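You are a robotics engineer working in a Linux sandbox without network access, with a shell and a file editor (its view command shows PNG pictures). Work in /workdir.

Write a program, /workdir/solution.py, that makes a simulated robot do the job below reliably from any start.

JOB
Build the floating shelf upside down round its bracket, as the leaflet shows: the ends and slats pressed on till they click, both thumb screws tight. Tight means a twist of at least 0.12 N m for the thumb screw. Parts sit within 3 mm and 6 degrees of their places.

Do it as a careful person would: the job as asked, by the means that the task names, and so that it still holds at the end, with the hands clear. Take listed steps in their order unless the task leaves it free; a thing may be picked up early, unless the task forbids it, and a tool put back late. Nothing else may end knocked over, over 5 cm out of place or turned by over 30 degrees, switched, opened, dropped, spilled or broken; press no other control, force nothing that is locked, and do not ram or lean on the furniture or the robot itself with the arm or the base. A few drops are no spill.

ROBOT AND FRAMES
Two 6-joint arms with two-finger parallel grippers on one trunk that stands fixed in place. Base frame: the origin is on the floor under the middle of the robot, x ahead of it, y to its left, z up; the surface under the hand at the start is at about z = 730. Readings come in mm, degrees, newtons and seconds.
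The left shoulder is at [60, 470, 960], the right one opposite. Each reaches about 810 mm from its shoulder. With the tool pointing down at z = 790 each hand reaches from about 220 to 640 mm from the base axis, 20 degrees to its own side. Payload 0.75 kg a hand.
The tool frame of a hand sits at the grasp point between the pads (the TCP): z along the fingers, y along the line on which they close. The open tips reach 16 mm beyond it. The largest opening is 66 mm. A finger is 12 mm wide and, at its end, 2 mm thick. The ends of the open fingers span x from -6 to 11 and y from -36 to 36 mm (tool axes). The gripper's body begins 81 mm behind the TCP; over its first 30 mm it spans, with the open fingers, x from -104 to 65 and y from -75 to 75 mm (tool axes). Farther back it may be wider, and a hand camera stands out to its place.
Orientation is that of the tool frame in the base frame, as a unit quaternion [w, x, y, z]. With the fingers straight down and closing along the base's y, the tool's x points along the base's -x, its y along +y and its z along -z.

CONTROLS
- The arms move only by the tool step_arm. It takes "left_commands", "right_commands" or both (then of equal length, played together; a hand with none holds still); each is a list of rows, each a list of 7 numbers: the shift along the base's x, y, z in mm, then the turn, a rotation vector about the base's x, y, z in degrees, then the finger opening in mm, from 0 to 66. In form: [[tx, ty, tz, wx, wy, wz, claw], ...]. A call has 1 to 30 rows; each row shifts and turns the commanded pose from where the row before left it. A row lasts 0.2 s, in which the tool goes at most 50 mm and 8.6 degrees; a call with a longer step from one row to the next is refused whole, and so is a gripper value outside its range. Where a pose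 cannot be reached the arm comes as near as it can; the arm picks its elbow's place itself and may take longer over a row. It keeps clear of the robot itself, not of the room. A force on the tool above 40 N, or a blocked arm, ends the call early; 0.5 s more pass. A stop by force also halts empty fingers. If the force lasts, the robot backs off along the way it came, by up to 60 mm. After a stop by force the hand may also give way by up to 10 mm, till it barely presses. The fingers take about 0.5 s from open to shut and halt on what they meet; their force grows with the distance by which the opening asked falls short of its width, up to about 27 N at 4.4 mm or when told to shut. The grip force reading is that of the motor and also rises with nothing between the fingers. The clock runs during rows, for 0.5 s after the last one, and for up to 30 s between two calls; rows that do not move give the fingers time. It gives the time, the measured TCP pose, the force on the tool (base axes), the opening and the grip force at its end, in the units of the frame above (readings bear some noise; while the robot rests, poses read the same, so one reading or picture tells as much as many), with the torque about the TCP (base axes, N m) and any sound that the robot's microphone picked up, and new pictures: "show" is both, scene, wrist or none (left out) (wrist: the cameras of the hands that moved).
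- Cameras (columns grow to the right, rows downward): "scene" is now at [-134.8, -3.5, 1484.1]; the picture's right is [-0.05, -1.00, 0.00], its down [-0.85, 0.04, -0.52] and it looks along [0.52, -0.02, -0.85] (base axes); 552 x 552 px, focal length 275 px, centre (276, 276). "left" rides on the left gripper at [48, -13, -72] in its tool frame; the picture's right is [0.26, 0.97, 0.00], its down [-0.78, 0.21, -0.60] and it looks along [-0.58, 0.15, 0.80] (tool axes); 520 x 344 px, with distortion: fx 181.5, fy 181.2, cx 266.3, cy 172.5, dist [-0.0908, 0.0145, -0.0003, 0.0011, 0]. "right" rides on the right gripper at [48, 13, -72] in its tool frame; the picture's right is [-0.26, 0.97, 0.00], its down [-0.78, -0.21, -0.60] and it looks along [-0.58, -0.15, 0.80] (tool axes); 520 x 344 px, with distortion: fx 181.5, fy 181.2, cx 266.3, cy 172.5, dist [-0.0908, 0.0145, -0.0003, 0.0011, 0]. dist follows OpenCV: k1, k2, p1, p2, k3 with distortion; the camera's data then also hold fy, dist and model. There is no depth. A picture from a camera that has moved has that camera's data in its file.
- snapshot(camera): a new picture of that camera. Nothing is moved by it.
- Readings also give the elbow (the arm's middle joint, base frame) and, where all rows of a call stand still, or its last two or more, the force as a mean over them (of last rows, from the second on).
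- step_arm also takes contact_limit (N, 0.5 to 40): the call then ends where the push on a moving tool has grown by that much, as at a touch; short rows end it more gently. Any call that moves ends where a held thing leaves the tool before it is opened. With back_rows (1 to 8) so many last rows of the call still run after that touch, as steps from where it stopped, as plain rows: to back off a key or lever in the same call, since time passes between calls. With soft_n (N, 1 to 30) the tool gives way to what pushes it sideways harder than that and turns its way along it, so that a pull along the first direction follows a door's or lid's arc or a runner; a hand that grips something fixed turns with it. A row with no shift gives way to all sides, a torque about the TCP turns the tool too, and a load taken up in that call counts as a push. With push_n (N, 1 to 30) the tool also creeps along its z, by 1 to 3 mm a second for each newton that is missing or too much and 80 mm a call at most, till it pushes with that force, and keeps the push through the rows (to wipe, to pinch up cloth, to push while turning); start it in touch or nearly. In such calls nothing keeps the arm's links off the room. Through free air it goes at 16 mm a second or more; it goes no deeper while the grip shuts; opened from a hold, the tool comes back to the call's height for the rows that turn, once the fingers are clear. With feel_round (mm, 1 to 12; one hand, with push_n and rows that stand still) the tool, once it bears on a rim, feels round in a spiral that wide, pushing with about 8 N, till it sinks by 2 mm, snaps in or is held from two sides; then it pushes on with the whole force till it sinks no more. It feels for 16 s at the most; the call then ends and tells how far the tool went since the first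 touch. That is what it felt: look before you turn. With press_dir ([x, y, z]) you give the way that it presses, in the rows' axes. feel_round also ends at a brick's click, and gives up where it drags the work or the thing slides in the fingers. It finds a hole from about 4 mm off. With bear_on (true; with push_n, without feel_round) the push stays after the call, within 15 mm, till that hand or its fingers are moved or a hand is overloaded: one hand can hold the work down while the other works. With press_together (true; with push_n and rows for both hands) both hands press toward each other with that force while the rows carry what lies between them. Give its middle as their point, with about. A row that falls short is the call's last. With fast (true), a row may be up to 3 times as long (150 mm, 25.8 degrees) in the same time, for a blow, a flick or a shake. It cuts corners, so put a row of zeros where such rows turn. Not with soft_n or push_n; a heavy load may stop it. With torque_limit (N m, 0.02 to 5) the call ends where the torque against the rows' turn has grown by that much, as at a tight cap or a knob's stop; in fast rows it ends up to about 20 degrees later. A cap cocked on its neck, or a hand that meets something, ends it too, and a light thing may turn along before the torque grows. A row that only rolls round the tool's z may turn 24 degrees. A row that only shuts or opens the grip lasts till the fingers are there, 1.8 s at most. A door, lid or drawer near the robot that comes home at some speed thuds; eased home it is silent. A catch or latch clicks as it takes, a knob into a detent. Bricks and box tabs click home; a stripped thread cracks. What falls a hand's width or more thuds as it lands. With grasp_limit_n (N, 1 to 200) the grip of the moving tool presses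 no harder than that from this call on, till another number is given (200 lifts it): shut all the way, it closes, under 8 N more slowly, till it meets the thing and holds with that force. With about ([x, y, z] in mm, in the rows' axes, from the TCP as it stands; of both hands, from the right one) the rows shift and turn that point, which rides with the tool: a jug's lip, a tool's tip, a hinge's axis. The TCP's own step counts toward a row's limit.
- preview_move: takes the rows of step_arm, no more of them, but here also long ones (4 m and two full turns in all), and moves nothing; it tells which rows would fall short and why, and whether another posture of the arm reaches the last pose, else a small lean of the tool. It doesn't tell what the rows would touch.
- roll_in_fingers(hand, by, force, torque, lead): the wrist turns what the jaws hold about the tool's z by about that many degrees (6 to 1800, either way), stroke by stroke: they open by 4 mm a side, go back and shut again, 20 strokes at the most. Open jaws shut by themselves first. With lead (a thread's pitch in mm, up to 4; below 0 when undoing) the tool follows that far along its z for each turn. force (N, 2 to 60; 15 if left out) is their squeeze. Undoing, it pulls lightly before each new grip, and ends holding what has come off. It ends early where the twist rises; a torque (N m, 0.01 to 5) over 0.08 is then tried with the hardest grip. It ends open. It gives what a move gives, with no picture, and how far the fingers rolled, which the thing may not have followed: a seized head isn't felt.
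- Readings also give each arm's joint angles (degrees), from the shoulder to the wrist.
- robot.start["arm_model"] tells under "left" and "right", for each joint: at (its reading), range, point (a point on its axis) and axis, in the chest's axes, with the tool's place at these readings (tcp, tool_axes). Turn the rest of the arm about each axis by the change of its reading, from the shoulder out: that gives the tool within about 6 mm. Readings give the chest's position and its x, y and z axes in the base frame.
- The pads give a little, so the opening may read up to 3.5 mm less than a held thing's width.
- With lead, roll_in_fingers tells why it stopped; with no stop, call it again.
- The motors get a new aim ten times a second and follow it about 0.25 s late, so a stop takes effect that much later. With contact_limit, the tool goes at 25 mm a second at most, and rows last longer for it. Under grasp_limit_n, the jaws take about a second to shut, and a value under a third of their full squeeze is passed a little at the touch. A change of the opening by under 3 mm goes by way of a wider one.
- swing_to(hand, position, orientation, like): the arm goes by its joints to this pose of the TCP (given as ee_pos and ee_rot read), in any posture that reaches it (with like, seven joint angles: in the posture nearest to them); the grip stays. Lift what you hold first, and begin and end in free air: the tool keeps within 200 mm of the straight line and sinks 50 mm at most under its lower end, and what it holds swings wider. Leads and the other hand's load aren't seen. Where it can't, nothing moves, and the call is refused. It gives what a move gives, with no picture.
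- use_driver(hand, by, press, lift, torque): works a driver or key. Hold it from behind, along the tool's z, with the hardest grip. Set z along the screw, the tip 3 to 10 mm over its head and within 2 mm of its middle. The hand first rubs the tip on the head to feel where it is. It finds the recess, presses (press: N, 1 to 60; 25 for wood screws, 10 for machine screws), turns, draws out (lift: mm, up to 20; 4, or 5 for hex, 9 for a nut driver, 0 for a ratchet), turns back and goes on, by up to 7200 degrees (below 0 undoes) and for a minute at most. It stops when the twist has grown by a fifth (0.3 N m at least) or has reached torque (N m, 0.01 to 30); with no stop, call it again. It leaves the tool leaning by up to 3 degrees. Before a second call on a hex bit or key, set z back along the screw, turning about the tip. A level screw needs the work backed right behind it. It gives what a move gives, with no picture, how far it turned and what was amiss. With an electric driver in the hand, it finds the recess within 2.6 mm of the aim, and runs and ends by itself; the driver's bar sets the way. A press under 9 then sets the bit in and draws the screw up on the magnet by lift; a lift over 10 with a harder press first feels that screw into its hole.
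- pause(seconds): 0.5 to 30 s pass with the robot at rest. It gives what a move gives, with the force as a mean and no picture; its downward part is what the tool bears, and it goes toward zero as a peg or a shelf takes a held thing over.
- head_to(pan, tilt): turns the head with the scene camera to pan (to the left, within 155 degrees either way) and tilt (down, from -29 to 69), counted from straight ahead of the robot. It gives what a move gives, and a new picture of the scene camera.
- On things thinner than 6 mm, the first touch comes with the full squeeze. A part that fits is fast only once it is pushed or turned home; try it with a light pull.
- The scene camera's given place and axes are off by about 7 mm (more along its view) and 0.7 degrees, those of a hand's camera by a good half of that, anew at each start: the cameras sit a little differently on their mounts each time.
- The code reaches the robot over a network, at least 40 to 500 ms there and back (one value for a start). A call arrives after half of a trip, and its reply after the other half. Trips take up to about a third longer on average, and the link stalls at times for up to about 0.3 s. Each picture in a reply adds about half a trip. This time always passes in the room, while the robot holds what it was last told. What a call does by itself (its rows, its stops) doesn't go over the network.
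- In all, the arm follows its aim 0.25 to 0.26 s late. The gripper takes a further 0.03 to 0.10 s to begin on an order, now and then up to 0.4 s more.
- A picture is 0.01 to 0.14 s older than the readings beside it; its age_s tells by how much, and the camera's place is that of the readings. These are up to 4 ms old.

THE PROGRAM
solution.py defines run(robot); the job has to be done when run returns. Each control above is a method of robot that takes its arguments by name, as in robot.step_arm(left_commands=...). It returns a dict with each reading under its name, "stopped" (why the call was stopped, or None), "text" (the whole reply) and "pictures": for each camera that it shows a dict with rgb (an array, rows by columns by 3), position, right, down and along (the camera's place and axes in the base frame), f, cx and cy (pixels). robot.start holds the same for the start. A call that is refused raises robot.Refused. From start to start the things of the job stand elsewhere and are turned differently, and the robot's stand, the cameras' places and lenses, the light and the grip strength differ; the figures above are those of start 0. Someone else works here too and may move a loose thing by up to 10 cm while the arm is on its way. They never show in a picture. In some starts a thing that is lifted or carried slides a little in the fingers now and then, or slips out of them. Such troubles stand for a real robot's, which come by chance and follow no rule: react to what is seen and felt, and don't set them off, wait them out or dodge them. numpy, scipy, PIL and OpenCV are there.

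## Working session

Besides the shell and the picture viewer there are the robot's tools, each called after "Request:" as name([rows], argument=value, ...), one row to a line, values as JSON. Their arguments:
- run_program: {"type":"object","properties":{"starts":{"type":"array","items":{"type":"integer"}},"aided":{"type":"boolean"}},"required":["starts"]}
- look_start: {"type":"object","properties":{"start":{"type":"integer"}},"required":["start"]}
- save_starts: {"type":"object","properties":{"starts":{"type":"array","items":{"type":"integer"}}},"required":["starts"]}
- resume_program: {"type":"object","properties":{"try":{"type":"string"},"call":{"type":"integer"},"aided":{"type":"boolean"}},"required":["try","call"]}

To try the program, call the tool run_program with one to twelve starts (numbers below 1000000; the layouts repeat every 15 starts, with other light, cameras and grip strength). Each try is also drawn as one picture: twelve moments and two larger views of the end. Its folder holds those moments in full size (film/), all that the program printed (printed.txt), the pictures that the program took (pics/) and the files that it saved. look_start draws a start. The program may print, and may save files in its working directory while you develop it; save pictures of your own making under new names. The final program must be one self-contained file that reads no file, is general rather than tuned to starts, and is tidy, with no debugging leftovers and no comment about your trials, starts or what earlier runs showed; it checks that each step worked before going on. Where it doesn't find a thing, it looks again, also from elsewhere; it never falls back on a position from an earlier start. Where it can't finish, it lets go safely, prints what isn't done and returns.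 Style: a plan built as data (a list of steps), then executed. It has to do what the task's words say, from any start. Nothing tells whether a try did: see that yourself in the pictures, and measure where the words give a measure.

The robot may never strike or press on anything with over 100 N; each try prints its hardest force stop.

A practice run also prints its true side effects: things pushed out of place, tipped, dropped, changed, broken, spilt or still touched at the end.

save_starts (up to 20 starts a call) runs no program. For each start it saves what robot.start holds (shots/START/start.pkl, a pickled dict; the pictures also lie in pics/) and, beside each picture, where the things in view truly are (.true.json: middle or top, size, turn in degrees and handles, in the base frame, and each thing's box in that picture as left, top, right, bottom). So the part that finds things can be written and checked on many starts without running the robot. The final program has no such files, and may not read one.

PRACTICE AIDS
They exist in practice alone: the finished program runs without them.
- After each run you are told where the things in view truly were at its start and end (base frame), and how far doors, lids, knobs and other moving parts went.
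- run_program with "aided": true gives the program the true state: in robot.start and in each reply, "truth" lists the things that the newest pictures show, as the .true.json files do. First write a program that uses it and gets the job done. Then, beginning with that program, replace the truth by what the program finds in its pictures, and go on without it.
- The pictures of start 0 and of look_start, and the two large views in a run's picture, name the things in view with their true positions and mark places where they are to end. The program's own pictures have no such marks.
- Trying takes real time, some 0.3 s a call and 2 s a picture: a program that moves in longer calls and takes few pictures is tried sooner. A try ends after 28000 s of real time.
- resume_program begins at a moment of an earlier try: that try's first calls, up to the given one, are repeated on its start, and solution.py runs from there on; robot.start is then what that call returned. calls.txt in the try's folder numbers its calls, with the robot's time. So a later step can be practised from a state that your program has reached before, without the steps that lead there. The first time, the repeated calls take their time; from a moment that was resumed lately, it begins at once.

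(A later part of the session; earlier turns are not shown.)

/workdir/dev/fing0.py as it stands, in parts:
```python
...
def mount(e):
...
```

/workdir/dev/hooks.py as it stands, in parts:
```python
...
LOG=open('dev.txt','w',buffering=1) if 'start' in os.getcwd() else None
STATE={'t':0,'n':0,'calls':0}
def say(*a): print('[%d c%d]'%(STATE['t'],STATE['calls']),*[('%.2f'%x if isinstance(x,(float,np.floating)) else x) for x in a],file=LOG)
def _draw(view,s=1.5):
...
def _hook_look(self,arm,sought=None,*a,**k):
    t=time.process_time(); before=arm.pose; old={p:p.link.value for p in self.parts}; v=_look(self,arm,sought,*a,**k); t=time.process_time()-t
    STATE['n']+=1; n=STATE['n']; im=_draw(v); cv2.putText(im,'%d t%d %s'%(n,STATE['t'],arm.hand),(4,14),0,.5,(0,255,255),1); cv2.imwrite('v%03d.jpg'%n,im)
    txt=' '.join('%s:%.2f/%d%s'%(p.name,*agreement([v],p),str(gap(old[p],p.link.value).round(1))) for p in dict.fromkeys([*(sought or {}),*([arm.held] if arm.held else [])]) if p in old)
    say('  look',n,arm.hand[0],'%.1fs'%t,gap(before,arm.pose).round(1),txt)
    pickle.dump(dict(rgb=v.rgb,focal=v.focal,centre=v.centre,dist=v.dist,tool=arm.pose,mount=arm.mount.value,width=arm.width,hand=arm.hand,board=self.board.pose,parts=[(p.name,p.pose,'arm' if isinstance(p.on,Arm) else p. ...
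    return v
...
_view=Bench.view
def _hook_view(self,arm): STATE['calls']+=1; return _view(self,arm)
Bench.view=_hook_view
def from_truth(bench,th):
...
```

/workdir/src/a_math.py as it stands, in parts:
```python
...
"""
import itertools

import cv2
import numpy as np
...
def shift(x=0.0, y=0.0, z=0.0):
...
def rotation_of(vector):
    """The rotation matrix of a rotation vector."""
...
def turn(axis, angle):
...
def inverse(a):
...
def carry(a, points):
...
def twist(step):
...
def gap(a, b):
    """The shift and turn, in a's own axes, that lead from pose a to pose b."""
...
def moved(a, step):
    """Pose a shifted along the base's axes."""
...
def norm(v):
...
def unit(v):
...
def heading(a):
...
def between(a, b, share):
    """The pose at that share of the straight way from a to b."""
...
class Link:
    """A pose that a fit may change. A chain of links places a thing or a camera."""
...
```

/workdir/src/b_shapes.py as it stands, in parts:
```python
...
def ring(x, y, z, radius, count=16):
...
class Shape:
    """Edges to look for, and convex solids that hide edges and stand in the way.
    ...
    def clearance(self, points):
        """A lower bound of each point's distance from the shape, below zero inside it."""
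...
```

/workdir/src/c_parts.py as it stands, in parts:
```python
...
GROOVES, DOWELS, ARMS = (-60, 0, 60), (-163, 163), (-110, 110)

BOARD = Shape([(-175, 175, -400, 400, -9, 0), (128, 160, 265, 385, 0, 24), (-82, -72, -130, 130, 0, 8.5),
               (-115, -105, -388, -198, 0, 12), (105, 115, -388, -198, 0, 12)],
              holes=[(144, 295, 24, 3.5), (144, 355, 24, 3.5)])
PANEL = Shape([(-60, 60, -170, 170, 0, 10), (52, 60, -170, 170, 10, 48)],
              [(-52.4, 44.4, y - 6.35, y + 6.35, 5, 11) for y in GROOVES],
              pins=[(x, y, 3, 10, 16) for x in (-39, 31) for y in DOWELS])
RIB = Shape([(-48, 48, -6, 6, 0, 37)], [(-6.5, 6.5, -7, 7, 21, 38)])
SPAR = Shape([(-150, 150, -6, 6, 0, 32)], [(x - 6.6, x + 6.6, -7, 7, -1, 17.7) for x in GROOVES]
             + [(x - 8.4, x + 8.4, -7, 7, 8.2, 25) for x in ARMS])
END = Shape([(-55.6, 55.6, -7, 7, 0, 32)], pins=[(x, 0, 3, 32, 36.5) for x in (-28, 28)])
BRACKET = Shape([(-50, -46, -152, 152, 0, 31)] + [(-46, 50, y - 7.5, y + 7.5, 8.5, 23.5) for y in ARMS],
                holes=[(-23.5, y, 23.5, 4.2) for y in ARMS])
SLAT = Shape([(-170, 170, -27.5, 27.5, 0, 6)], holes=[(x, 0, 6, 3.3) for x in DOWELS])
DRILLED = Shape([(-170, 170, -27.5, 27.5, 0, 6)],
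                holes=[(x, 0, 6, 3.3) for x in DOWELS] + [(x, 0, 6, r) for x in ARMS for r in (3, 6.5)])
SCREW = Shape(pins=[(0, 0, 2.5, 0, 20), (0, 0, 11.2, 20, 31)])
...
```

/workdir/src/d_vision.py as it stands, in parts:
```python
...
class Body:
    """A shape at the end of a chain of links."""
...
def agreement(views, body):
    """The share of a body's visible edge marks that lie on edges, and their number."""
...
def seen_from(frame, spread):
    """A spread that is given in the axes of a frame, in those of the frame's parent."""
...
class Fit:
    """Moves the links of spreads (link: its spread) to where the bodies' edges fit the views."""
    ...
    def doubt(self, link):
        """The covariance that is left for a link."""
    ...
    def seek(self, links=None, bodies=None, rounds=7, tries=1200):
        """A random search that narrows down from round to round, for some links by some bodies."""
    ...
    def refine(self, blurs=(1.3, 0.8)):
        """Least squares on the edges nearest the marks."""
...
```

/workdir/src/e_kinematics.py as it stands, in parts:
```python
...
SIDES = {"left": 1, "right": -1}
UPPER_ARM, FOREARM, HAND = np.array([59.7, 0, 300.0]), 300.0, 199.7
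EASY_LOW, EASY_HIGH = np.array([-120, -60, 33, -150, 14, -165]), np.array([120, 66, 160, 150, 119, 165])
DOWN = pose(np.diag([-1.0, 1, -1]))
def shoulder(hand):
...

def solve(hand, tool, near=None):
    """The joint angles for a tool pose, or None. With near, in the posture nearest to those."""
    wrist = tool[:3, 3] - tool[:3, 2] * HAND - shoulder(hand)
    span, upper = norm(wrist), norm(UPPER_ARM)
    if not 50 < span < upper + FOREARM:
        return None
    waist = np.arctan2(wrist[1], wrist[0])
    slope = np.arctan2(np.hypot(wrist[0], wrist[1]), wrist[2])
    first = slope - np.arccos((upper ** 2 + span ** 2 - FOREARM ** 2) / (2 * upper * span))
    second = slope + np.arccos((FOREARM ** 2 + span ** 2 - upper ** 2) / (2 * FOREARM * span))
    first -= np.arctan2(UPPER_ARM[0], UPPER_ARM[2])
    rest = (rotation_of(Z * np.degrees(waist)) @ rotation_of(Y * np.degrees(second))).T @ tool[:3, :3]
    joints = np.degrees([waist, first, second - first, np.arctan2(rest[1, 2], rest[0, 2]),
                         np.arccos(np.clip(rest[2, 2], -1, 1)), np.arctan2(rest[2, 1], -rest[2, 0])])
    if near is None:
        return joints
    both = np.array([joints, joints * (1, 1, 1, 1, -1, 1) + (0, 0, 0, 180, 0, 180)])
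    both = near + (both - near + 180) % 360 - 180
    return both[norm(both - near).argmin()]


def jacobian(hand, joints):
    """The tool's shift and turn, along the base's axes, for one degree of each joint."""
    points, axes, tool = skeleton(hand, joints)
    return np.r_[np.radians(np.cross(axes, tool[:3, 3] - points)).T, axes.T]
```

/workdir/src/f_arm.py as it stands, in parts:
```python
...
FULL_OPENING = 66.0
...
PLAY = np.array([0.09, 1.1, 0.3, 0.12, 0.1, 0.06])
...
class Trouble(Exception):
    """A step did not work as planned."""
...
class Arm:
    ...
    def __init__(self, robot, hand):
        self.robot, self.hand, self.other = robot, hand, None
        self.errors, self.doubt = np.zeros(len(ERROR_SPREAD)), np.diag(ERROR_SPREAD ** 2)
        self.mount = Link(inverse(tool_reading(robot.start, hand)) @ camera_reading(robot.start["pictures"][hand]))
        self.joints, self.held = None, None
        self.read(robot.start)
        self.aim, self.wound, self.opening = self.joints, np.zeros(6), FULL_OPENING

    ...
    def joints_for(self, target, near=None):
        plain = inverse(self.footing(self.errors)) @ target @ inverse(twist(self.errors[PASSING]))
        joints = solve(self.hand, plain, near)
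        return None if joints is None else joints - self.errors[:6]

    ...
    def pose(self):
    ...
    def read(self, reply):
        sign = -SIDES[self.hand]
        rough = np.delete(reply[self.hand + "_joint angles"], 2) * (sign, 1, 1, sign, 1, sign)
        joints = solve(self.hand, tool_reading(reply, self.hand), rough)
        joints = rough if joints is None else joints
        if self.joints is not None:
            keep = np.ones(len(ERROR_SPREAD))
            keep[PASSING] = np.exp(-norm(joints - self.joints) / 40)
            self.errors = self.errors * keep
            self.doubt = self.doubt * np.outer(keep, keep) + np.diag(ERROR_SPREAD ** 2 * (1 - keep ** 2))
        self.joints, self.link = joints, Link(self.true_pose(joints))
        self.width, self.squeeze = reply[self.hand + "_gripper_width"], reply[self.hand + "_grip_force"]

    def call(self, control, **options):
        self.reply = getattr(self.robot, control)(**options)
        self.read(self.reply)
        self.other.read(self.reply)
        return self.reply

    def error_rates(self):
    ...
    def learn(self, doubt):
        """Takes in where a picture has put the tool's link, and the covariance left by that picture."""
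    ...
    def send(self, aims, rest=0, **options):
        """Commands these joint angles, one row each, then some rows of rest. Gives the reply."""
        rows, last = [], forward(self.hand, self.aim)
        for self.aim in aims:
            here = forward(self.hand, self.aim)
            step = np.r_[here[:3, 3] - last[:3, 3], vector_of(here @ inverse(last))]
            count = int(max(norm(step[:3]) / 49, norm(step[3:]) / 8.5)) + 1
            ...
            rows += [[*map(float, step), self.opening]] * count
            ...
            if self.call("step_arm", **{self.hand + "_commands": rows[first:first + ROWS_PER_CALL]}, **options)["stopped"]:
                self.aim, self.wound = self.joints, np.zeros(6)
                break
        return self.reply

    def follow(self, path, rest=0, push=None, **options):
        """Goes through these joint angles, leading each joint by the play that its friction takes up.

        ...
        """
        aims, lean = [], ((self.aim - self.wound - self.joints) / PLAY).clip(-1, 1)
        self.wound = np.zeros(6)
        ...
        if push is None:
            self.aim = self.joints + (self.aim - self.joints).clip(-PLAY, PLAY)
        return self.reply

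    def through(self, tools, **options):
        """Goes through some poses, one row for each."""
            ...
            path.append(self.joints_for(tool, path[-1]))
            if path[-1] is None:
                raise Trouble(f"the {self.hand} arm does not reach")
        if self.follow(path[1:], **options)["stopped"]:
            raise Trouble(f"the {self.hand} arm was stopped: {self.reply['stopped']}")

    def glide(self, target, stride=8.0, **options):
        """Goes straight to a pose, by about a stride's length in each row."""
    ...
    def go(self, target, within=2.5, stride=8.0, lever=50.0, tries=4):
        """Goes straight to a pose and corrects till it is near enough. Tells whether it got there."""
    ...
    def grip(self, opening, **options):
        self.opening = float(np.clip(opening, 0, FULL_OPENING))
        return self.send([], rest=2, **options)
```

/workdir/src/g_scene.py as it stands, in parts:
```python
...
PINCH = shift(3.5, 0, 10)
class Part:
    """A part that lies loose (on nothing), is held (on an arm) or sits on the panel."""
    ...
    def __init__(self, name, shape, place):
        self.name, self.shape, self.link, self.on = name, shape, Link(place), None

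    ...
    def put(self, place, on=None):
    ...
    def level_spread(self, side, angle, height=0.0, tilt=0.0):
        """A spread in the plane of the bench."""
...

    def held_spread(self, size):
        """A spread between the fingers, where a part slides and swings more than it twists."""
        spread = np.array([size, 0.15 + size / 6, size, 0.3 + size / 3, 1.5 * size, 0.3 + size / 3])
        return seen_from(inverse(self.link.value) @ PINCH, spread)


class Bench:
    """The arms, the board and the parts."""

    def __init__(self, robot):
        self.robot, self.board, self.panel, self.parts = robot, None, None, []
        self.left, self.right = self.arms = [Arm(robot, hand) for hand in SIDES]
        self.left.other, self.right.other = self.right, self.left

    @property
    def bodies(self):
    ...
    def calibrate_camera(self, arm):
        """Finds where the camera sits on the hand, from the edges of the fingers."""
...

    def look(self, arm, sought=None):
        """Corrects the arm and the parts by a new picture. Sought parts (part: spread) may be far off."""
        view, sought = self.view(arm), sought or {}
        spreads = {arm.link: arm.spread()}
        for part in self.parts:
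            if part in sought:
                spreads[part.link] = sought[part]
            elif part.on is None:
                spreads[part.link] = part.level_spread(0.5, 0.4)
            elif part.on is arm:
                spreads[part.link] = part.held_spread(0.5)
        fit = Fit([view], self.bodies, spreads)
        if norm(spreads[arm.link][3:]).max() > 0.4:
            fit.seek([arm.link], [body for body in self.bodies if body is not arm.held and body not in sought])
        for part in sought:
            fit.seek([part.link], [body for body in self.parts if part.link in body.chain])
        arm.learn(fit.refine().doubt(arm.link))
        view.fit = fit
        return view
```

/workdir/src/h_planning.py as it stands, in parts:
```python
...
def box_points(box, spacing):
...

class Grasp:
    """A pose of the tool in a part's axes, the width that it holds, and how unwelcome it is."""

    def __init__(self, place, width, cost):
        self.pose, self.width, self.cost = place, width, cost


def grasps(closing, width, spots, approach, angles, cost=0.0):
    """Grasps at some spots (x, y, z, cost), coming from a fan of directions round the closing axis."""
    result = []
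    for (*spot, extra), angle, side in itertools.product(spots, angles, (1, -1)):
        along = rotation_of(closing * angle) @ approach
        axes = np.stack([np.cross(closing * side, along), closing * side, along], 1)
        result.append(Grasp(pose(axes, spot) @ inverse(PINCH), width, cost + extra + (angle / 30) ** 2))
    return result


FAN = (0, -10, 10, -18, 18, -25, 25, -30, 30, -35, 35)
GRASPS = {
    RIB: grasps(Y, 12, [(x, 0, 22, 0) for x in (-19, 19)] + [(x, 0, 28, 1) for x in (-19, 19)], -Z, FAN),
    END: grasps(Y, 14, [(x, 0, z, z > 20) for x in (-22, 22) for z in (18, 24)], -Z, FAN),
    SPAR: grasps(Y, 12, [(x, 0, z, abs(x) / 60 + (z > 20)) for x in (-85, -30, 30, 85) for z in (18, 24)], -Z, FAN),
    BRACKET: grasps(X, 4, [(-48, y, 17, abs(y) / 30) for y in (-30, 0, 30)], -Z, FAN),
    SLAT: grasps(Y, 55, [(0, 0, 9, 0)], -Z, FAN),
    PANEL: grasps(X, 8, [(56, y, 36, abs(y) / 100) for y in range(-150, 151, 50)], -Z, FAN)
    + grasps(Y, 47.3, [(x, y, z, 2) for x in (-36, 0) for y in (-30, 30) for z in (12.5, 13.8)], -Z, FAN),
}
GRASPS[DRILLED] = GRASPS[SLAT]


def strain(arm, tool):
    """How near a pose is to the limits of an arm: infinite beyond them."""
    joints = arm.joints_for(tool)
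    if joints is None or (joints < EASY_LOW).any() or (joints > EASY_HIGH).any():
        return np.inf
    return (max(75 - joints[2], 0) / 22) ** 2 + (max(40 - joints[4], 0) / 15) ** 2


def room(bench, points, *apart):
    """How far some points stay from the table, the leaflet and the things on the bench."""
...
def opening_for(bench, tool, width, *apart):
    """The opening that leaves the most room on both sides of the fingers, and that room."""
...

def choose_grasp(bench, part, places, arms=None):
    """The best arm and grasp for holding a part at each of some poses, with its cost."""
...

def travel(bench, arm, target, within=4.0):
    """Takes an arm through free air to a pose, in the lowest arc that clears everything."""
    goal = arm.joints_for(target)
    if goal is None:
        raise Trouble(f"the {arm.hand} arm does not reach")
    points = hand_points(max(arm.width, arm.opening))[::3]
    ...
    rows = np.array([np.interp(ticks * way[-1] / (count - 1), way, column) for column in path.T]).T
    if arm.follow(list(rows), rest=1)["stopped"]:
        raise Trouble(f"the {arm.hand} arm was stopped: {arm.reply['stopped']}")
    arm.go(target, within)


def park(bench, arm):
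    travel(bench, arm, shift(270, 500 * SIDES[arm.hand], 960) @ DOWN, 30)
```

```bash
cd /workdir; export OMP_NUM_THREADS=1 OPENBLAS_NUM_THREADS=1
python - <<'EOF'
p='/workdir/src/e_kinematics.py'; s=open(p).read()
old=s[s.index('def solve('):s.index('def jacobian(')]
new='''def solve(hand, tool, near=None):
    """The joint angles for a tool pose or a stack of them, NaN where it is out of reach.

    With near, they are in the posture that is nearest to those angles.
    """
    wrist = tool[..., :3, 3] - tool[..., :3, 2] * HAND - shoulder(hand)
    span, upper = norm(wrist), norm(UPPER_ARM)
    span = np.where((span > 50) & (span < upper + FOREARM), span, np.nan)
    waist = np.arctan2(wrist[..., 1], wrist[..., 0])
    slope = np.arctan2(norm(wrist[..., :2]), wrist[..., 2])
    first = slope - np.arccos((upper ** 2 + span ** 2 - FOREARM ** 2) / (2 * upper * span))
    second = slope + np.arccos((FOREARM ** 2 + span ** 2 - upper ** 2) / (2 * FOREARM * span))
    first = first - np.arctan2(UPPER_ARM[0], UPPER_ARM[2])
    across = np.stack([-np.sin(waist), np.cos(waist), 0 * waist], -1)
    along = np.stack([np.sin(second) * np.cos(waist), np.sin(second) * np.sin(waist), np.cos(second)], -1)
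    rest = np.stack([np.cross(across, along), across, along], -2) @ tool[..., :3, :3]
    joints = np.degrees(np.stack([waist, first, second - first, np.arctan2(rest[..., 1, 2], rest[..., 0, 2]),
                                  np.arccos(rest[..., 2, 2].clip(-1, 1)),
                                  np.arctan2(rest[..., 2, 1], -rest[..., 2, 0])], -1))
    if near is None:
        return joints
    both = np.array([joints, joints * (1, 1, 1, 1, -1, 1) + (0, 0, 0, 180, 0, 180)])
    both = near + (both - near + 180) % 360 - 180
    return both[norm(both - near).argmin()]


'''
open(p,'w').write(s.replace(old,new))
p='/workdir/src/f_arm.py'; s=open(p).read()
s=s.replace('''        joints = solve(self.hand, plain, near)
        return None if joints is None else joints - self.errors[:6]''','''        return solve(self.hand, plain, near) - self.errors[:6]''')
s=s.replace("joints = rough if joints is None else joints","joints = rough if np.isnan(joints).any() else joints")
s=s.replace('''            if path[-1] is None:
                raise Trouble(f"the {self.hand} arm does not reach")
        if self.follow(path[1:], **options)["stopped"]:
            raise Trouble(f"the {self.hand} arm was stopped: {self.reply['stopped']}")
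''','''        self.follow(path[1:], **options)
''')
s=s.replace('''        aims, lean = [], ((self.aim - self.wound''','''        if np.isnan(path).any():
            raise Trouble(f"the {self.hand} arm does not reach")
        aims, lean = [], ((self.aim - self.wound''')
s=s.replace('''            self.aim = self.joints + (self.aim - self.joints).clip(-PLAY, PLAY)
        return self.reply
''','''            self.aim = self.joints + (self.aim - self.joints).clip(-PLAY, PLAY)
''')
s=s.replace('''then some rows of rest. Gives the reply."""''','''then some rows of rest."""''')
s=s.replace('''                self.aim, self.wound = self.joints, np.zeros(6)
                break
        return self.reply
''','''                self.aim, self.wound = self.joints, np.zeros(6)
                raise Trouble(f"the {self.hand} arm was stopped: {self.reply['stopped']}")
''')
s=s.replace('''        self.other.read(self.reply)
''','''        self.other.read(self.reply)
        self.clicks += len(re.findall(r"snap|click", "".join(re.findall(r"heard:.*", self.reply["text"]))))
''')
s=s.replace("self.joints, self.held = None, None","self.joints, self.held, self.clicks = None, None, 0")
s=s.replace('''        return self.send([], rest=2, **options)''','''        self.send([], rest=2, **options)''')
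open(p,'w').write(s)
p='/workdir/src/a_math.py'; s=open(p).read()
s=s.replace("import itertools\n","import itertools\nimport re\n"); open(p,'w').write(s)
p='/workdir/src/c_parts.py'; s=open(p).read()
old=s[s.index('BOARD = Shape('):s.index('PANEL = Shape(')]
new='''FITTINGS = [(128, 160, 265, 385, 0, 24), (-82, -72, -130, 130, 0, 8.5), (-115, -105, -388, -198, 0, 12),
            (105, 115, -388, -198, 0, 12)]
BOARD = Shape([(-175, 175, -400, 400, -9, 0), *FITTINGS], holes=[(144, 295, 24, 3.5), (144, 355, 24, 3.5)])
'''
open(p,'w').write(s.replace(old,new))

p='/workdir/src/g_scene.py'; s=open(p).read()
s=s.replace("self.name, self.shape, self.link, self.on = name, shape, Link(place), None","self.name, self.shape, self.link, self.on, self.grasp = name, shape, Link(place), None, None")
old=s[s.index('    def held_spread'):s.index('class Bench')]
new='''    def held_spread(self, size):
        """A spread between the fingers, where a part slides and swings more than it twists."""
        spread = np.array([size, 0.2, size, 0.4 + self.grasp.droop * size, 1.5 * size, 0.4])
        return seen_from(inverse(self.link.value) @ PINCH, spread)

    def square_to_pads(self, share=1.0):
        """Takes a held part to lie flat and in the middle between the pads."""
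        now, meant = inverse(self.link.value) @ PINCH, self.grasp.pose @ PINCH
        closing = meant[:3, 1]
        swing = np.degrees(np.cross(now[:3, 1], closing)) * (0 if self.grasp.droop else share)
        place = now[:3, 3] + closing * (closing @ (meant - now)[:3, 3]) * share
        self.link.value = PINCH @ inverse(pose(rotation_of(swing) @ now[:3, :3], place))


'''
s=s.replace(old,new)
old=s[s.index('    def look('):]
new='''    def look(self, arm, sought=None):
        """Corrects the arm and the parts by a new picture. Sought parts (part: spread) may be far off."""
        view, sought = self.view(arm), sought or {}
        spreads = {arm.link: arm.spread()}
        for part in self.parts:
            if part in sought:
                spreads[part.link] = sought[part]
            elif part.on is None:
                spreads[part.link] = part.level_spread(0.5, 0.4)
        if arm.held:
            self.check_hold(view, arm.held)
        fit = Fit([view], [body for body in self.bodies if body is not arm.held], spreads)
        if norm(spreads[arm.link][3:]).max() > 0.4:
            fit.seek([arm.link], [body for body in fit.bodies if body not in sought])
        for part in sought:
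            fit.seek([part.link], [body for body in self.parts if part.link in body.chain])
        arm.learn(fit.refine().doubt(arm.link))
        return view

    @staticmethod
    def check_hold(view, part):
        """Follows a part in the fingers, and takes it to have slid only if that fits clearly better."""
        part.square_to_pads(0.5)
        before = part.link.value
        Fit([view], [part], {part.link: part.held_spread(0.25)}).refine()
        kept, score = part.link.value, agreement([view], part)[0]
        part.link.value = before
        Fit([view], [part], {part.link: part.held_spread(2.5)}).seek()
        Fit([view], [part], {part.link: part.held_spread(0.4)}).refine()
        if agreement([view], part)[0] < score + 0.05:
            part.link.value = kept
'''
open(p,'w').write(s.replace(old,new))

p='/workdir/src/h_planning.py'; s=open(p).read()
old=s[s.index('class Grasp:'):s.index('def room(')]
new='''class Grasp:
    """A pose of the tool in a part's axes, the width that it holds, and how unwelcome it is."""

    def __init__(self, place, width, cost, droop):
        self.pose, self.width, self.cost, self.droop = place, width, cost, droop


def grasps(closing, width, spots, approach, angles, droop=0.0):
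    """Grasps at some spots (x, y, z, cost), coming from a fan of directions round the closing axis."""
    result = []
    for (*spot, cost), angle, side in itertools.product(spots, angles, (1, -1)):
        along = rotation_of(closing * angle) @ approach
        axes = np.stack([np.cross(closing * side, along), closing * side, along], 1)
        result.append(Grasp(pose(axes, spot) @ inverse(PINCH), width, cost + (angle / 30) ** 2, droop))
    return result


FAN = (0, -10, 10, -18, 18, -25, 25, -30, 30, -35, 35)
GRASPS = {
    RIB: grasps(Y, 12, [(x, 0, z, z > 25) for x in (-19, 19) for z in (22, 28)], -Z, FAN),
    END: grasps(Y, 14, [(x, 0, z, z > 20) for x in (-22, 22) for z in (18, 24)], -Z, FAN),
    SPAR: grasps(Y, 12, [(x, 0, z, abs(x) / 30 + (z > 20)) for x in (-85, -30, 30, 85) for z in (18, 24)], -Z, FAN),
    BRACKET: grasps(X, 4, [(-48, y, 17, abs(y) / 15) for y in (-30, 0, 30)], -Z, FAN, droop=0.6),
    SLAT: grasps(Y, 55, [(x, 0, 8.5, abs(x) / 20) for x in (-30, 0, 30)], -Z, FAN[:5], droop=0.3),
    SCREW: sum((grasps(closing, 22.4, [(0, 0, 27, 0)], -Z, FAN) for closing in ring(0, 0, 0, 1, 12)[:6]), []),
    PANEL: grasps(X, 8, [(56, y, 36, abs(y) / 100) for y in range(-150, 151, 50)], -Z, FAN)
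    + grasps(Y, 47.3, [(x, y, z, 2) for x in (-36, 0) for y in (-30, 30) for z in (12.5, 13.8)], -Z, FAN),
}
GRASPS[DRILLED] = GRASPS[SLAT]


def strain(arm, tool):
    """How near a pose, or each of a stack, is to the limits of an arm: infinite beyond them."""
    joints = arm.joints_for(tool)
    cost = (np.maximum(75 - joints[..., 2], 0) / 22) ** 2 + (np.maximum(40 - joints[..., 4], 0) / 15) ** 2
    return np.where(((joints > EASY_LOW) & (joints < EASY_HIGH)).all(-1), cost, np.inf)


'''
s=s.replace(old,new)
old=s[s.index('def choose_grasp('):s.index('def travel(')]
new='''class Stop:
    """A pose at which a part is to be taken or left, and what it costs to hold it there."""

    def __init__(self, bench, part, place, weight=0.5, lift=0.0):
        self.bench, self.part, self.place, self.lift, self.rooms = bench, part, place, lift, {}
        self.tools = place @ np.array([grasp.pose for grasp in GRASPS[part.shape]])
        self.costs = np.array([weight * strain(arm, self.tools) for arm in bench.arms])
        self.costs[:, self.tools[:, 2, 2] > -0.75] = np.inf

    def tightness(self, index):
        if index not in self.rooms:
            apart = [] if self.part is self.bench.panel else [self.part]
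            width = GRASPS[self.part.shape][index].width
            free = opening_for(self.bench, moved(self.tools[index], Z * self.lift), width, *apart)[1]
            self.rooms[index] = np.inf if free < 0.3 else 2 / free
        return self.rooms[index]


def choose_grasp(*stops, limit=np.inf):
    """The cost, arm and grasp of the best way to hold a part at each of some stops."""
    bench, choices = stops[0].bench, GRASPS[stops[0].part.shape]
    costs = sum(stop.costs for stop in stops) + [grasp.cost for grasp in choices]
    best = (limit, None, None)
    for side, index in zip(*np.unravel_index(np.argsort(costs, None), costs.shape)):
        cost = costs[side, index]
        if cost >= best[0]:
            break
        for stop in stops:
            cost += stop.tightness(index) if cost < best[0] else 0
        if cost < best[0]:
            best = (cost, bench.arms[side], choices[index])
    return best


def free_spots(bench, part, keep_out):
    """Upright poses on the board that leave room round a part, each with a cost for being tight."""
    outline_points = box_points((*np.c_[part.shape.low, part.shape.high][:2].ravel(), 4, 4.1), 14)
    obstacles = [body for body in bench.parts if body is not part] + keep_out
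    obstacles.append(Body(Shape(FITTINGS), bench.board.chain))
    grid = np.array(list(itertools.product(range(-160, 161, 16), range(-384, 385, 16), [0])), float)
    spots = []
    for angle in range(0, 360, 360 if part.shape is SCREW else 15):
        local = grid[:, None] + carry(turn(Z, angle), outline_points)
        inside = (abs(local[..., :2]) < (172, 397)).all((1, 2))
        points = carry(bench.board.pose, local[inside])
        free = np.min([body.shape.clearance(carry(inverse(body.pose), points.reshape(-1, 3))).reshape(points.shape[:2])
                       for body in obstacles], (0, 2), initial=60) if inside.any() else []
        spots += [(25 / gap_left, bench.board.pose @ shift(*place) @ turn(Z, angle))
                  for place, gap_left in zip(grid[inside], free) if gap_left > 8]
    return spots


'''
s=s.replace(old,new)
s=s.replace('''    if goal is None:
        raise Trouble(f"the {arm.hand} arm does not reach")''','''    if np.isnan(goal).any():
        raise Trouble(f"the {arm.hand} arm does not reach")''')
s=s.replace('''    if arm.follow(list(rows), rest=1)["stopped"]:
        raise Trouble(f"the {arm.hand} arm was stopped: {arm.reply['stopped']}")
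''','''    arm.follow(list(rows), rest=1)
''')
s=s.replace('''def park(bench, arm):
    travel(bench, arm, shift(270, 500 * SIDES[arm.hand], 960) @ DOWN, 30)''','''def park(bench, arm):
    place = shift(270, 500 * SIDES[arm.hand], 960) @ DOWN
    if arm.miss(place) > 60:
        travel(bench, arm, place, 30)''')
open(p,'w').write(s)
EOF
cat > src/j_handling.py <<'EOF'
# ---------------------------------------------------------------- taking, carrying and leaving parts


def outward(arm, place):
    """The level direction from an arm's shoulder to a pose. Joints have the least play that way."""
    return unit((place[:3, 3] - shoulder(arm.hand)) * (1, 1, 0))


def load(arm, force, point):
    """The force and torque at the tool that make a force at some point."""
    return np.r_[force, np.cross(point - arm.pose[:3, 3], force)]


def tool_for(arm, place):
    return place @ inverse(arm.held.link.value)


def pick(bench, arm, part, grasp):
    """Shuts the fingers on a part, after two looks on the way down."""
    park(bench, arm.other)
    apart = [] if part is bench.panel else [part]
    arm.opening = FULL_OPENING
    away = Z - 0.2 * outward(arm, part.pose)
    travel(bench, arm, moved(part.pose @ grasp.pose, 65 * away), 12)
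    bench.look(arm, {part: part.level_spread(3, 3)})
    arm.opening = opening_for(bench, part.pose @ grasp.pose, grasp.width, *apart)[0]
    arm.glide(moved(part.pose @ grasp.pose, 30 * Z + 2 * away), rest=1)
    bench.look(arm)
    target = part.pose @ grasp.pose
    for height in (18, 6, 0):
        arm.glide(moved(target, height * Z), 5)
    arm.go(target, 1.8, 4, tries=2)
    arm.grip(0)
    if abs(arm.width + 1.2 - grasp.width) > 2.5:
        let_go(bench, arm)
        raise Trouble(f"the fingers missed the {part.name}")
    part.put(part.pose, arm)
    arm.held, part.grasp = part, grasp
    part.square_to_pads()


def let_go(bench, arm, on=None):
    """Opens the fingers and draws them off."""
    part, arm.held = arm.held, None
    if part:
        part.put(part.pose, on)
    arm.grip(opening_for(bench, arm.pose, arm.width + 1.2, part)[0])
    arm.glide(moved(arm.pose, 45 * Z), 6)


def lift(bench, arm):
    arm.glide(moved(arm.pose, 60 * Z), 8, rest=1)
    bench.look(arm)


def put_down(bench, arm, place):
    """Sets the held part down lightly, and looks where it has come to stand."""
    part, away = arm.held, Z - 0.15 * outward(arm, place)
    travel(bench, arm, tool_for(arm, moved(place, 50 * away)), 12)
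    for height in (25, 10, 3):
        bench.look(arm)
        arm.glide(tool_for(arm, moved(place, height * away)), 5)
    for _ in range(3):
        height = part.pose[2, 3] - place[2, 3]
        arm.through([tool_for(arm, moved(place, height * Z))] * 2, push=load(arm, -2 * Z, part.pose[:3, 3]))
        if part.pose[2, 3] - place[2, 3] > height - 0.8:
            break
    rest = shift(*part.pose[:2, 3], place[2, 3]) @ turn(Z, heading(part.pose))
    let_go(bench, arm)
    part.put(rest)
    arm.grip(FULL_OPENING)
    bench.look(arm, {part: part.level_spread(1.5, 1.5)})


def drag(bench, target):
    """Slides the panel over the board to a pose."""
    panel = bench.panel
    for _ in range(4):
        miss = gap(target, panel.pose)
        if norm(miss[:2]) < 5 and abs(miss[5]) < 2.5:
            return
        _, arm, grasp = choose_grasp(Stop(bench, panel, panel.pose), Stop(bench, panel, target, lift=80))
        if arm is None:
            break
        pick(bench, arm, panel, grasp)
        start, goal = panel.pose, target @ inverse(panel.link.value)
        arm.glide(moved(goal, Z * (arm.pose - goal)[2, 3]), 5, rest=2)
        rest = shift(*panel.pose[:2, 3], start[2, 3]) @ turn(Z, heading(panel.pose))
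        let_go(bench, arm)
        panel.put(rest)
        arm.grip(FULL_OPENING)
        bench.look(arm, {panel: panel.level_spread(4, 2)})
    raise Trouble("the panel could not be brought within reach")


def best_spot(bench, part, keep_out, onward=()):
    """The cheapest way (cost, arm, grasp, pose) to a free spot from which one of some stops is reached."""
    here, options = Stop(bench, part, part.pose), []
    spots = free_spots(bench, part, keep_out)
    extra = np.array([grasp.cost for grasp in GRASPS[part.shape]])
    for k in np.random.default_rng(0).permutation(len(spots))[:1500]:
        cost, place = spots[k]
        stop = Stop(bench, part, place)
        cost += norm(place[:3, 3] - part.pose[:3, 3]) / 300
        legs = (here.costs + stop.costs + extra).min(), min(((stop.costs + goal.costs + extra).min()
                                                             for goal in onward), default=0)
        options.append((cost + sum(legs), cost, stop))
    best = (np.inf, None, None, None)
    for least, cost, stop in sorted(options, key=lambda option: option[0])[:60]:
        if least >= best[0] - 0.5:
            break
        first, arm, grasp = choose_grasp(here, stop, limit=best[0] - cost)
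        cost += first + min((choose_grasp(stop, goal, limit=best[0] - cost)[0] for goal in onward), default=0)
        if cost < best[0]:
            best = (cost, arm, grasp, stop.place)
    return best
EOF
cat > dev/common.py <<'EOF'
def rel(bench,part,seat): return gap(bench.panel.pose@seat,part.pose)
def setup(robot):
    bench=Bench(robot); from_truth(bench,robot.start['truth']); bx,by=bench.board.pose[:2,3]
    for arm in bench.arms: park(bench,arm)
    for arm in bench.arms:
        s=SIDES[arm.hand]; first=True
        for x,y,yaw,p in ((bx-90,by+200*s,-20*s,0),(bx-30,by+130*s,-50*s,20),(bx-60,by+200*s,-100*s,10)):
            T=shift(x,y,890)@turn(Z,yaw)@turn(Y,-p)@DOWN
            while not np.isfinite(strain(arm,T)): T=moved(T,(-10,10*s,0))
            travel(bench,arm,T,10)
            if first: bench.calibrate_camera(arm); first=False
            bench.look(arm)
        park(bench,arm)
    return bench
def save(bench,name):
    st=dict(calls=STATE['calls'],n=STATE['n'],board=bench.board.pose,parts=[(p.name,p.link.value,p.on and (p.on.hand if isinstance(p.on,Arm) else 'panel'),p.grasp and GRASPS[p.shape].index(p.grasp),p.grasp and vars(p.grasp)) for p in bench.parts],
        arms={a.hand:{k:getattr(a,k) for k in ('errors','doubt','aim','wound','opening','joints')}|dict(mount=a.mount.value) for a in bench.arms})
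    pickle.dump(st,open('state_%s.pkl'%name,'wb')); say('SAVED',name,'call',STATE['calls'])
def restore(robot,path):
    st=pickle.load(open(path,'rb')); robot.start['pictures'].update({h:robot.snapshot(camera=h)['pictures'][h] for h in SIDES}); bench=Bench(robot); bench.board=Body(BOARD,[Link(st['board'])])
    SH=dict(rib=RIB,spar=SPAR,end=END,drilled=DRILLED,slat=SLAT,panel=PANEL,bracket=BRACKET,screw=SCREW)
    for a in bench.arms:
        d=st['arms'][a.hand]; a.mount.value=d.pop('mount'); vars(a).update(d); a.read(robot.start)
    bench.parts=[Part(n,SH[n],v) for n,v,*_ in st['parts']]; bench.panel=[p for p in bench.parts if p.name=='panel'][0]
    for p,(_,_,on,_,g) in zip(bench.parts,st['parts']):
        p.on=on and getattr(bench,on)
        if on in SIDES: p.on.held=p; p.grasp=Grasp(g['pose'],g['width'],g['cost'],g['droop'])
    STATE['calls']=st['calls']+2; STATE['n']=st['n']; return bench
EOF
python - <<'EOF'
p='/workdir/dev/hooks.py'; s=open(p).read()
s=s.replace('''def _hook_view(self,arm): STATE['calls']+=1; return _view(self,arm)''','''class _Tap:
    def __init__(s,r): s.r=r
    def snapshot(s,**k): x=s.r.snapshot(**k); STATE['truth']=x.get('truth') or []; return x
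def _hook_view(self,arm):
    STATE['calls']+=1; r=self.robot; self.robot=_Tap(r)
    try: return _view(self,arm)
    finally: self.robot=r
def _terr(p):
    T=[x for x in STATE.get('truth',[]) if dict(slat='plain',end='end piece').get(p.name,p.name) in x['name']]
    if not T: return ''
    x=min(T,key=lambda x:norm(p.middle-x['centre'])); tilt=np.degrees(np.arccos(np.clip(p.pose[2,2],-1,1)))
    return ' E%s t%.1f/%d'%(str((p.middle-x['centre']).round(1)),tilt,x['tilt'])''')
s=s.replace("str(gap(old[p],p.link.value).round(1)))","str(gap(old[p],p.link.value).round(1))+_terr(p))")
s=s.replace("hand=arm.hand,board","hand=arm.hand,truth=STATE.get('truth'),old=[old.get(p) for p in self.parts],board")
s=s.replace("else x) for x in a],file=LOG)","else re.sub(r'(?<=\\[) +|(?<= ) +| +(?=\\])','',str(x))) for x in a],file=LOG)")
open(p,'w').write(s)
EOF
cat > dev/x10.py <<'EOF'
def insert(bench,arm,seat,first,tilt,back=2.2,force=3,amp=2.5,home=8,sweep=5,tall=0):
    part=arm.held; panel=bench.panel
    S=lambda: panel.pose@seat
    out=outward(arm,S()); side=np.cross(Z,out); sg=np.sign(out@S()[:3,:3])
    def at(r,t,z,k): return tool_for(arm,moved(S(),out*r+side*t+Z*z)@twist(np.r_[0,0,0,-sg[1]*tilt[1]*k,sg[0]*tilt[0]*k,0]))
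    def now():
        d=part.pose[:3,3]-S()[:3,3]; return np.r_[d@out,d@side,d[2],gap(S(),part.pose)[3:]*(-sg[1],sg[0],1)]
    low=-carry(twist(np.r_[0,0,0,tilt[1],tilt[0],0]),part.shape.corners)[:,2].min(); clicks=arm.clicks
    travel(bench,arm,at(-back-7,0,max(first+low+32,tall),1),12); bench.look(arm,{panel:panel.level_spread(1.5,1)})
    for h in (18,9,3):
        arm.glide(at(-back-h*.2,0,first+low+h,1),4); h!=3 and bench.look(arm)
    say('start',now()); F=-Z*force; r=-back; k=1; stall=0
    for n in range(22):
        z=now()[2]; sunk=z<first+low-2.2
        if n>1 and sunk: k=max(0,k-.34)
        dr=.8*(n>0)*(stall>0 or k>0)
        arm.through([at(r+dr*(i+1)/6,amp*np.sin((i+1)*np.pi/3)*(n>0),z,k) for i in range(6 if n else 3)],push=load(arm,F*(1+.5*sunk),part.pose[:3,3])); r+=dr
        stall=0 if now()[2]<z-1 else stall+1
        say(' sweep',r,now(),arm.reply[arm.hand+'_force'])
        if arm.clicks>clicks or (k==0 and stall and now()[2]<2.5) or r>sweep: break
    arm.through([at(*now()[:3],0)]*3,push=load(arm,-Z*home,part.pose[:3,3])); say(' home',now(),arm.reply[arm.hand+'_force'])
    arm.through([arm.pose]*2,push=load(arm,-Z*1,part.pose[:3,3]))
    bench.look(arm,{panel:panel.level_spread(1.5,1)}); say('RESULT',part.name,rel(bench,part,seat))
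    let_go(bench,arm,panel); arm.grip(66); bench.look(arm,{part:part.level_spread(1,1,1.5,1.5)}); say('FINAL',rel(bench,part,seat))
def fetch(bench,name,seat,keep_out=[],lift_=0):
    panel=bench.panel; seats=[seat@turn(Z,a) for a in ((0,) if name=='bracket' else (0,180))]
    for _ in range(3):
        parts=[p for p in bench.parts if p.name==name and p.on is None]; goals=[Stop(bench,parts[0],panel.pose@s,1,lift_) for s in seats]
        cost,arm,grasp,part,s=min([(*choose_grasp(Stop(bench,p,p.pose),g),p,s) for p in parts for g,s in zip(goals,seats)],key=lambda o:o[0])
        if arm:
            say('PICK',name,cost,arm.hand,gap(np.eye(4),grasp.pose)); pick(bench,arm,part,grasp); lift(bench,arm); return arm,s
        t=time.process_time(); cost,arm,grasp,place,part=min([(*best_spot(bench,p,keep_out,goals),p) for p in parts],key=lambda o:o[0]); say('VIA',name,cost,arm and arm.hand,place[:3,3],heading(place),time.process_time()-t)
        pick(bench,arm,part,grasp); lift(bench,arm); put_down(bench,arm,place)
def run(robot):
    bench=setup(robot); panel=bench.panel
    target=bench.board.pose@shift(16,{50:-25,-50:20}.get(round(bench.board.pose[1,3]),0),0)
    lane=[Body(Shape([(-60,60,-170,170,0,40)]),[Link(between(panel.pose,target,k))]) for k in (0,.5,1)]
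    for part in bench.parts:
        if part.name in('rib','end','screw','spar') and min(b.shape.clearance(carry(inverse(b.pose)@part.pose,part.shape.points)).min() for b in lane)<4:
            cost,arm,grasp,place=best_spot(bench,part,lane); say('CLEAR',part.name,cost,arm and arm.hand,place[:3,3],heading(place))
            pick(bench,arm,part,grasp); lift(bench,arm); put_down(bench,arm,place)
    drag(bench,target); say('dragged',gap(target,panel.pose)); save(bench,'drag')
    for y in GROOVES:
        arm,seat=fetch(bench,'rib',shift(-4,y,5)); insert(bench,arm,seat,5,(3,3))
    save(bench,'ribs')
    arm,seat=fetch(bench,'spar',shift(-4,0,10)@turn(Z,90)); save(bench,'sparheld'); insert(bench,arm,seat,32,(.5,2)); save(bench,'spar')
    for y in DOWELS:
        arm,seat=fetch(bench,'end',shift(-4,y,10)); insert(bench,arm,seat,6,(2,1),tall=45)
    for a in bench.arms: park(bench,a)
    save(bench,'ends')
EOF
python dev/build.py j dev/hooks.py dev/common.py dev/x10.py
```

```text
1259 lines
```

Request:
run_program(starts=[1,0], aided=true)

```text
start 1: the program ran to its end; ended at 456 s after 297 calls; force stops 0; side effects: none; picture: runs/017_start1/film.png
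truly, at the start (base frame, mm): notched rib middle [415.0, 118.0, 757.0], turned 180.0 degrees; notched rib middle [324.0, 368.0, 757.0], turned -90.0 degrees; notched rib middle [305.0, 402.0, 757.0], turned -91.0 degrees; long spar middle [425.0, 265.0, 755.0], turned 0.0 degrees; wall bracket middle [323.0, 50.0, 754.0], turned -90.0 degrees; shelf end piece middle [318.0, 329.0, 758.0], turned -90.0 degrees; shelf end piece middle [465.0, 395.0, 758.0], turned -88.0 degrees; plain slat middle [425.0, -288.0, 754.0], turned 0.0 degrees; drilled slat middle [425.0, -198.0, 754.0], turned 0.0 degrees; thumb screw middle [414.0, 232.0, 754.0], turned 92.0 degrees; thumb screw middle [513.0, 439.0, 754.0], turned -55.0 degrees; floating shelf parts board middle [425.0, 50.0, 746.0], turned -90.0 degrees; shelf top panel middle [524.0, 50.0, 763.0], turned -90.0 degrees; floating shelf leaflet middle [752.0, 94.0, 863.0], turned -96.0 degrees
truly, at the end (base frame, mm): notched rib middle [442.0, -45.0, 755.0], turned -91.0 degrees; notched rib middle [440.0, 76.0, 755.0], turned 90.0 degrees; notched rib middle [442.0, 13.0, 755.0], turned 90.0 degrees; long spar middle [441.0, 21.0, 777.0], turned 91.0 degrees; wall bracket middle [323.0, 50.0, 754.0], turned -90.0 degrees; shelf end piece middle [444.0, -136.0, 768.0], turned -89.0 degrees; shelf end piece middle [437.0, 190.0, 768.0], turned 91.0 degrees; plain slat middle [425.0, -288.0, 754.0], turned 0.0 degrees; drilled slat middle [425.0, -198.0, 754.0], turned 0.0 degrees; thumb screw middle [414.0, 232.0, 754.0], turned 92.0 degrees; thumb screw middle [513.0, 439.0, 754.0], turned -55.0 degrees; finial collar middle [520.0, -525.0, 735.0], turned -90.0 degrees; round foot middle [520.0, -445.0, 739.0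], turned -90.0 degrees; ball bead middle [520.0, -615.0, 744.0], turned -90.0 degrees; spacer ring middle [520.0, -695.0, 734.0], turned -90.0 degrees; candle cup middle [610.0, -525.0, 747.0], turned -90.0 degrees

start 0: the program ran to its end; ended at 599 s after 331 calls; force stops 0; side effects: none; picture: runs/017_start0/film.png
truly, at the start (base frame, mm): notched rib middle [412.0, 195.0, 757.0], turned -92.0 degrees; notched rib middle [304.0, 247.0, 757.0], turned -4.0 degrees; notched rib middle [352.0, 295.0, 757.0], turned -175.0 degrees; long spar middle [425.0, 165.0, 755.0], turned 0.0 degrees; wall bracket middle [323.0, -50.0, 754.0], turned -90.0 degrees; shelf end piece middle [459.0, 255.0, 758.0], turned 96.0 degrees; shelf end piece middle [465.0, 295.0, 758.0], turned -88.0 degrees; plain slat middle [425.0, -388.0, 754.0], turned 0.0 degrees; drilled slat middle [425.0, -298.0, 754.0], turned 0.0 degrees; thumb screw middle [436.0, 348.0, 754.0], turned -176.0 degrees; thumb screw middle [418.0, -34.0, 754.0], turned -84.0 degrees; floating shelf parts board middle [425.0, -50.0, 746.0], turned -90.0 degrees; shelf top panel middle [524.0, -50.0, 763.0], turned -90.0 degrees
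truly, at the end (base frame, mm): notched rib middle [446.0, 40.0, 755.0], turned 86.0 degrees; notched rib middle [440.0, -80.0, 755.0], turned 85.0 degrees; notched rib middle [441.0, -20.0, 755.0], turned 86.0 degrees; long spar middle [441.0, -30.0, 777.0], turned -90.0 degrees; wall bracket middle [324.0, -50.0, 754.0], turned -90.0 degrees; shelf end piece middle [438.0, -192.0, 758.0], turned 89.0 degrees; shelf end piece middle [447.0, 132.0, 768.0], turned 87.0 degrees; plain slat middle [426.0, -388.0, 754.0], turned 0.0 degrees; drilled slat middle [426.0, -298.0, 754.0], turned 0.0 degrees; thumb screw middle [436.0, 348.0, 754.0], turned -176.0 degrees; thumb screw middle [306.0, -17.0, 751.0], turned 27.0 degrees; round foot middle [520.0, -545.0, 739.0], turned -90.0 degrees; finial collar middle [520.0, -625.0, 735.0], turned -90.0 degrees; ball bead middle [520.0, -715.0, 744.0], turned -90.0 degrees; tapered stem middle [610.0, -545.0, 741.0], turned -90.0 degrees; candle cup middle [610.0, -625.0, 747.0], turned -90.0 degrees
```

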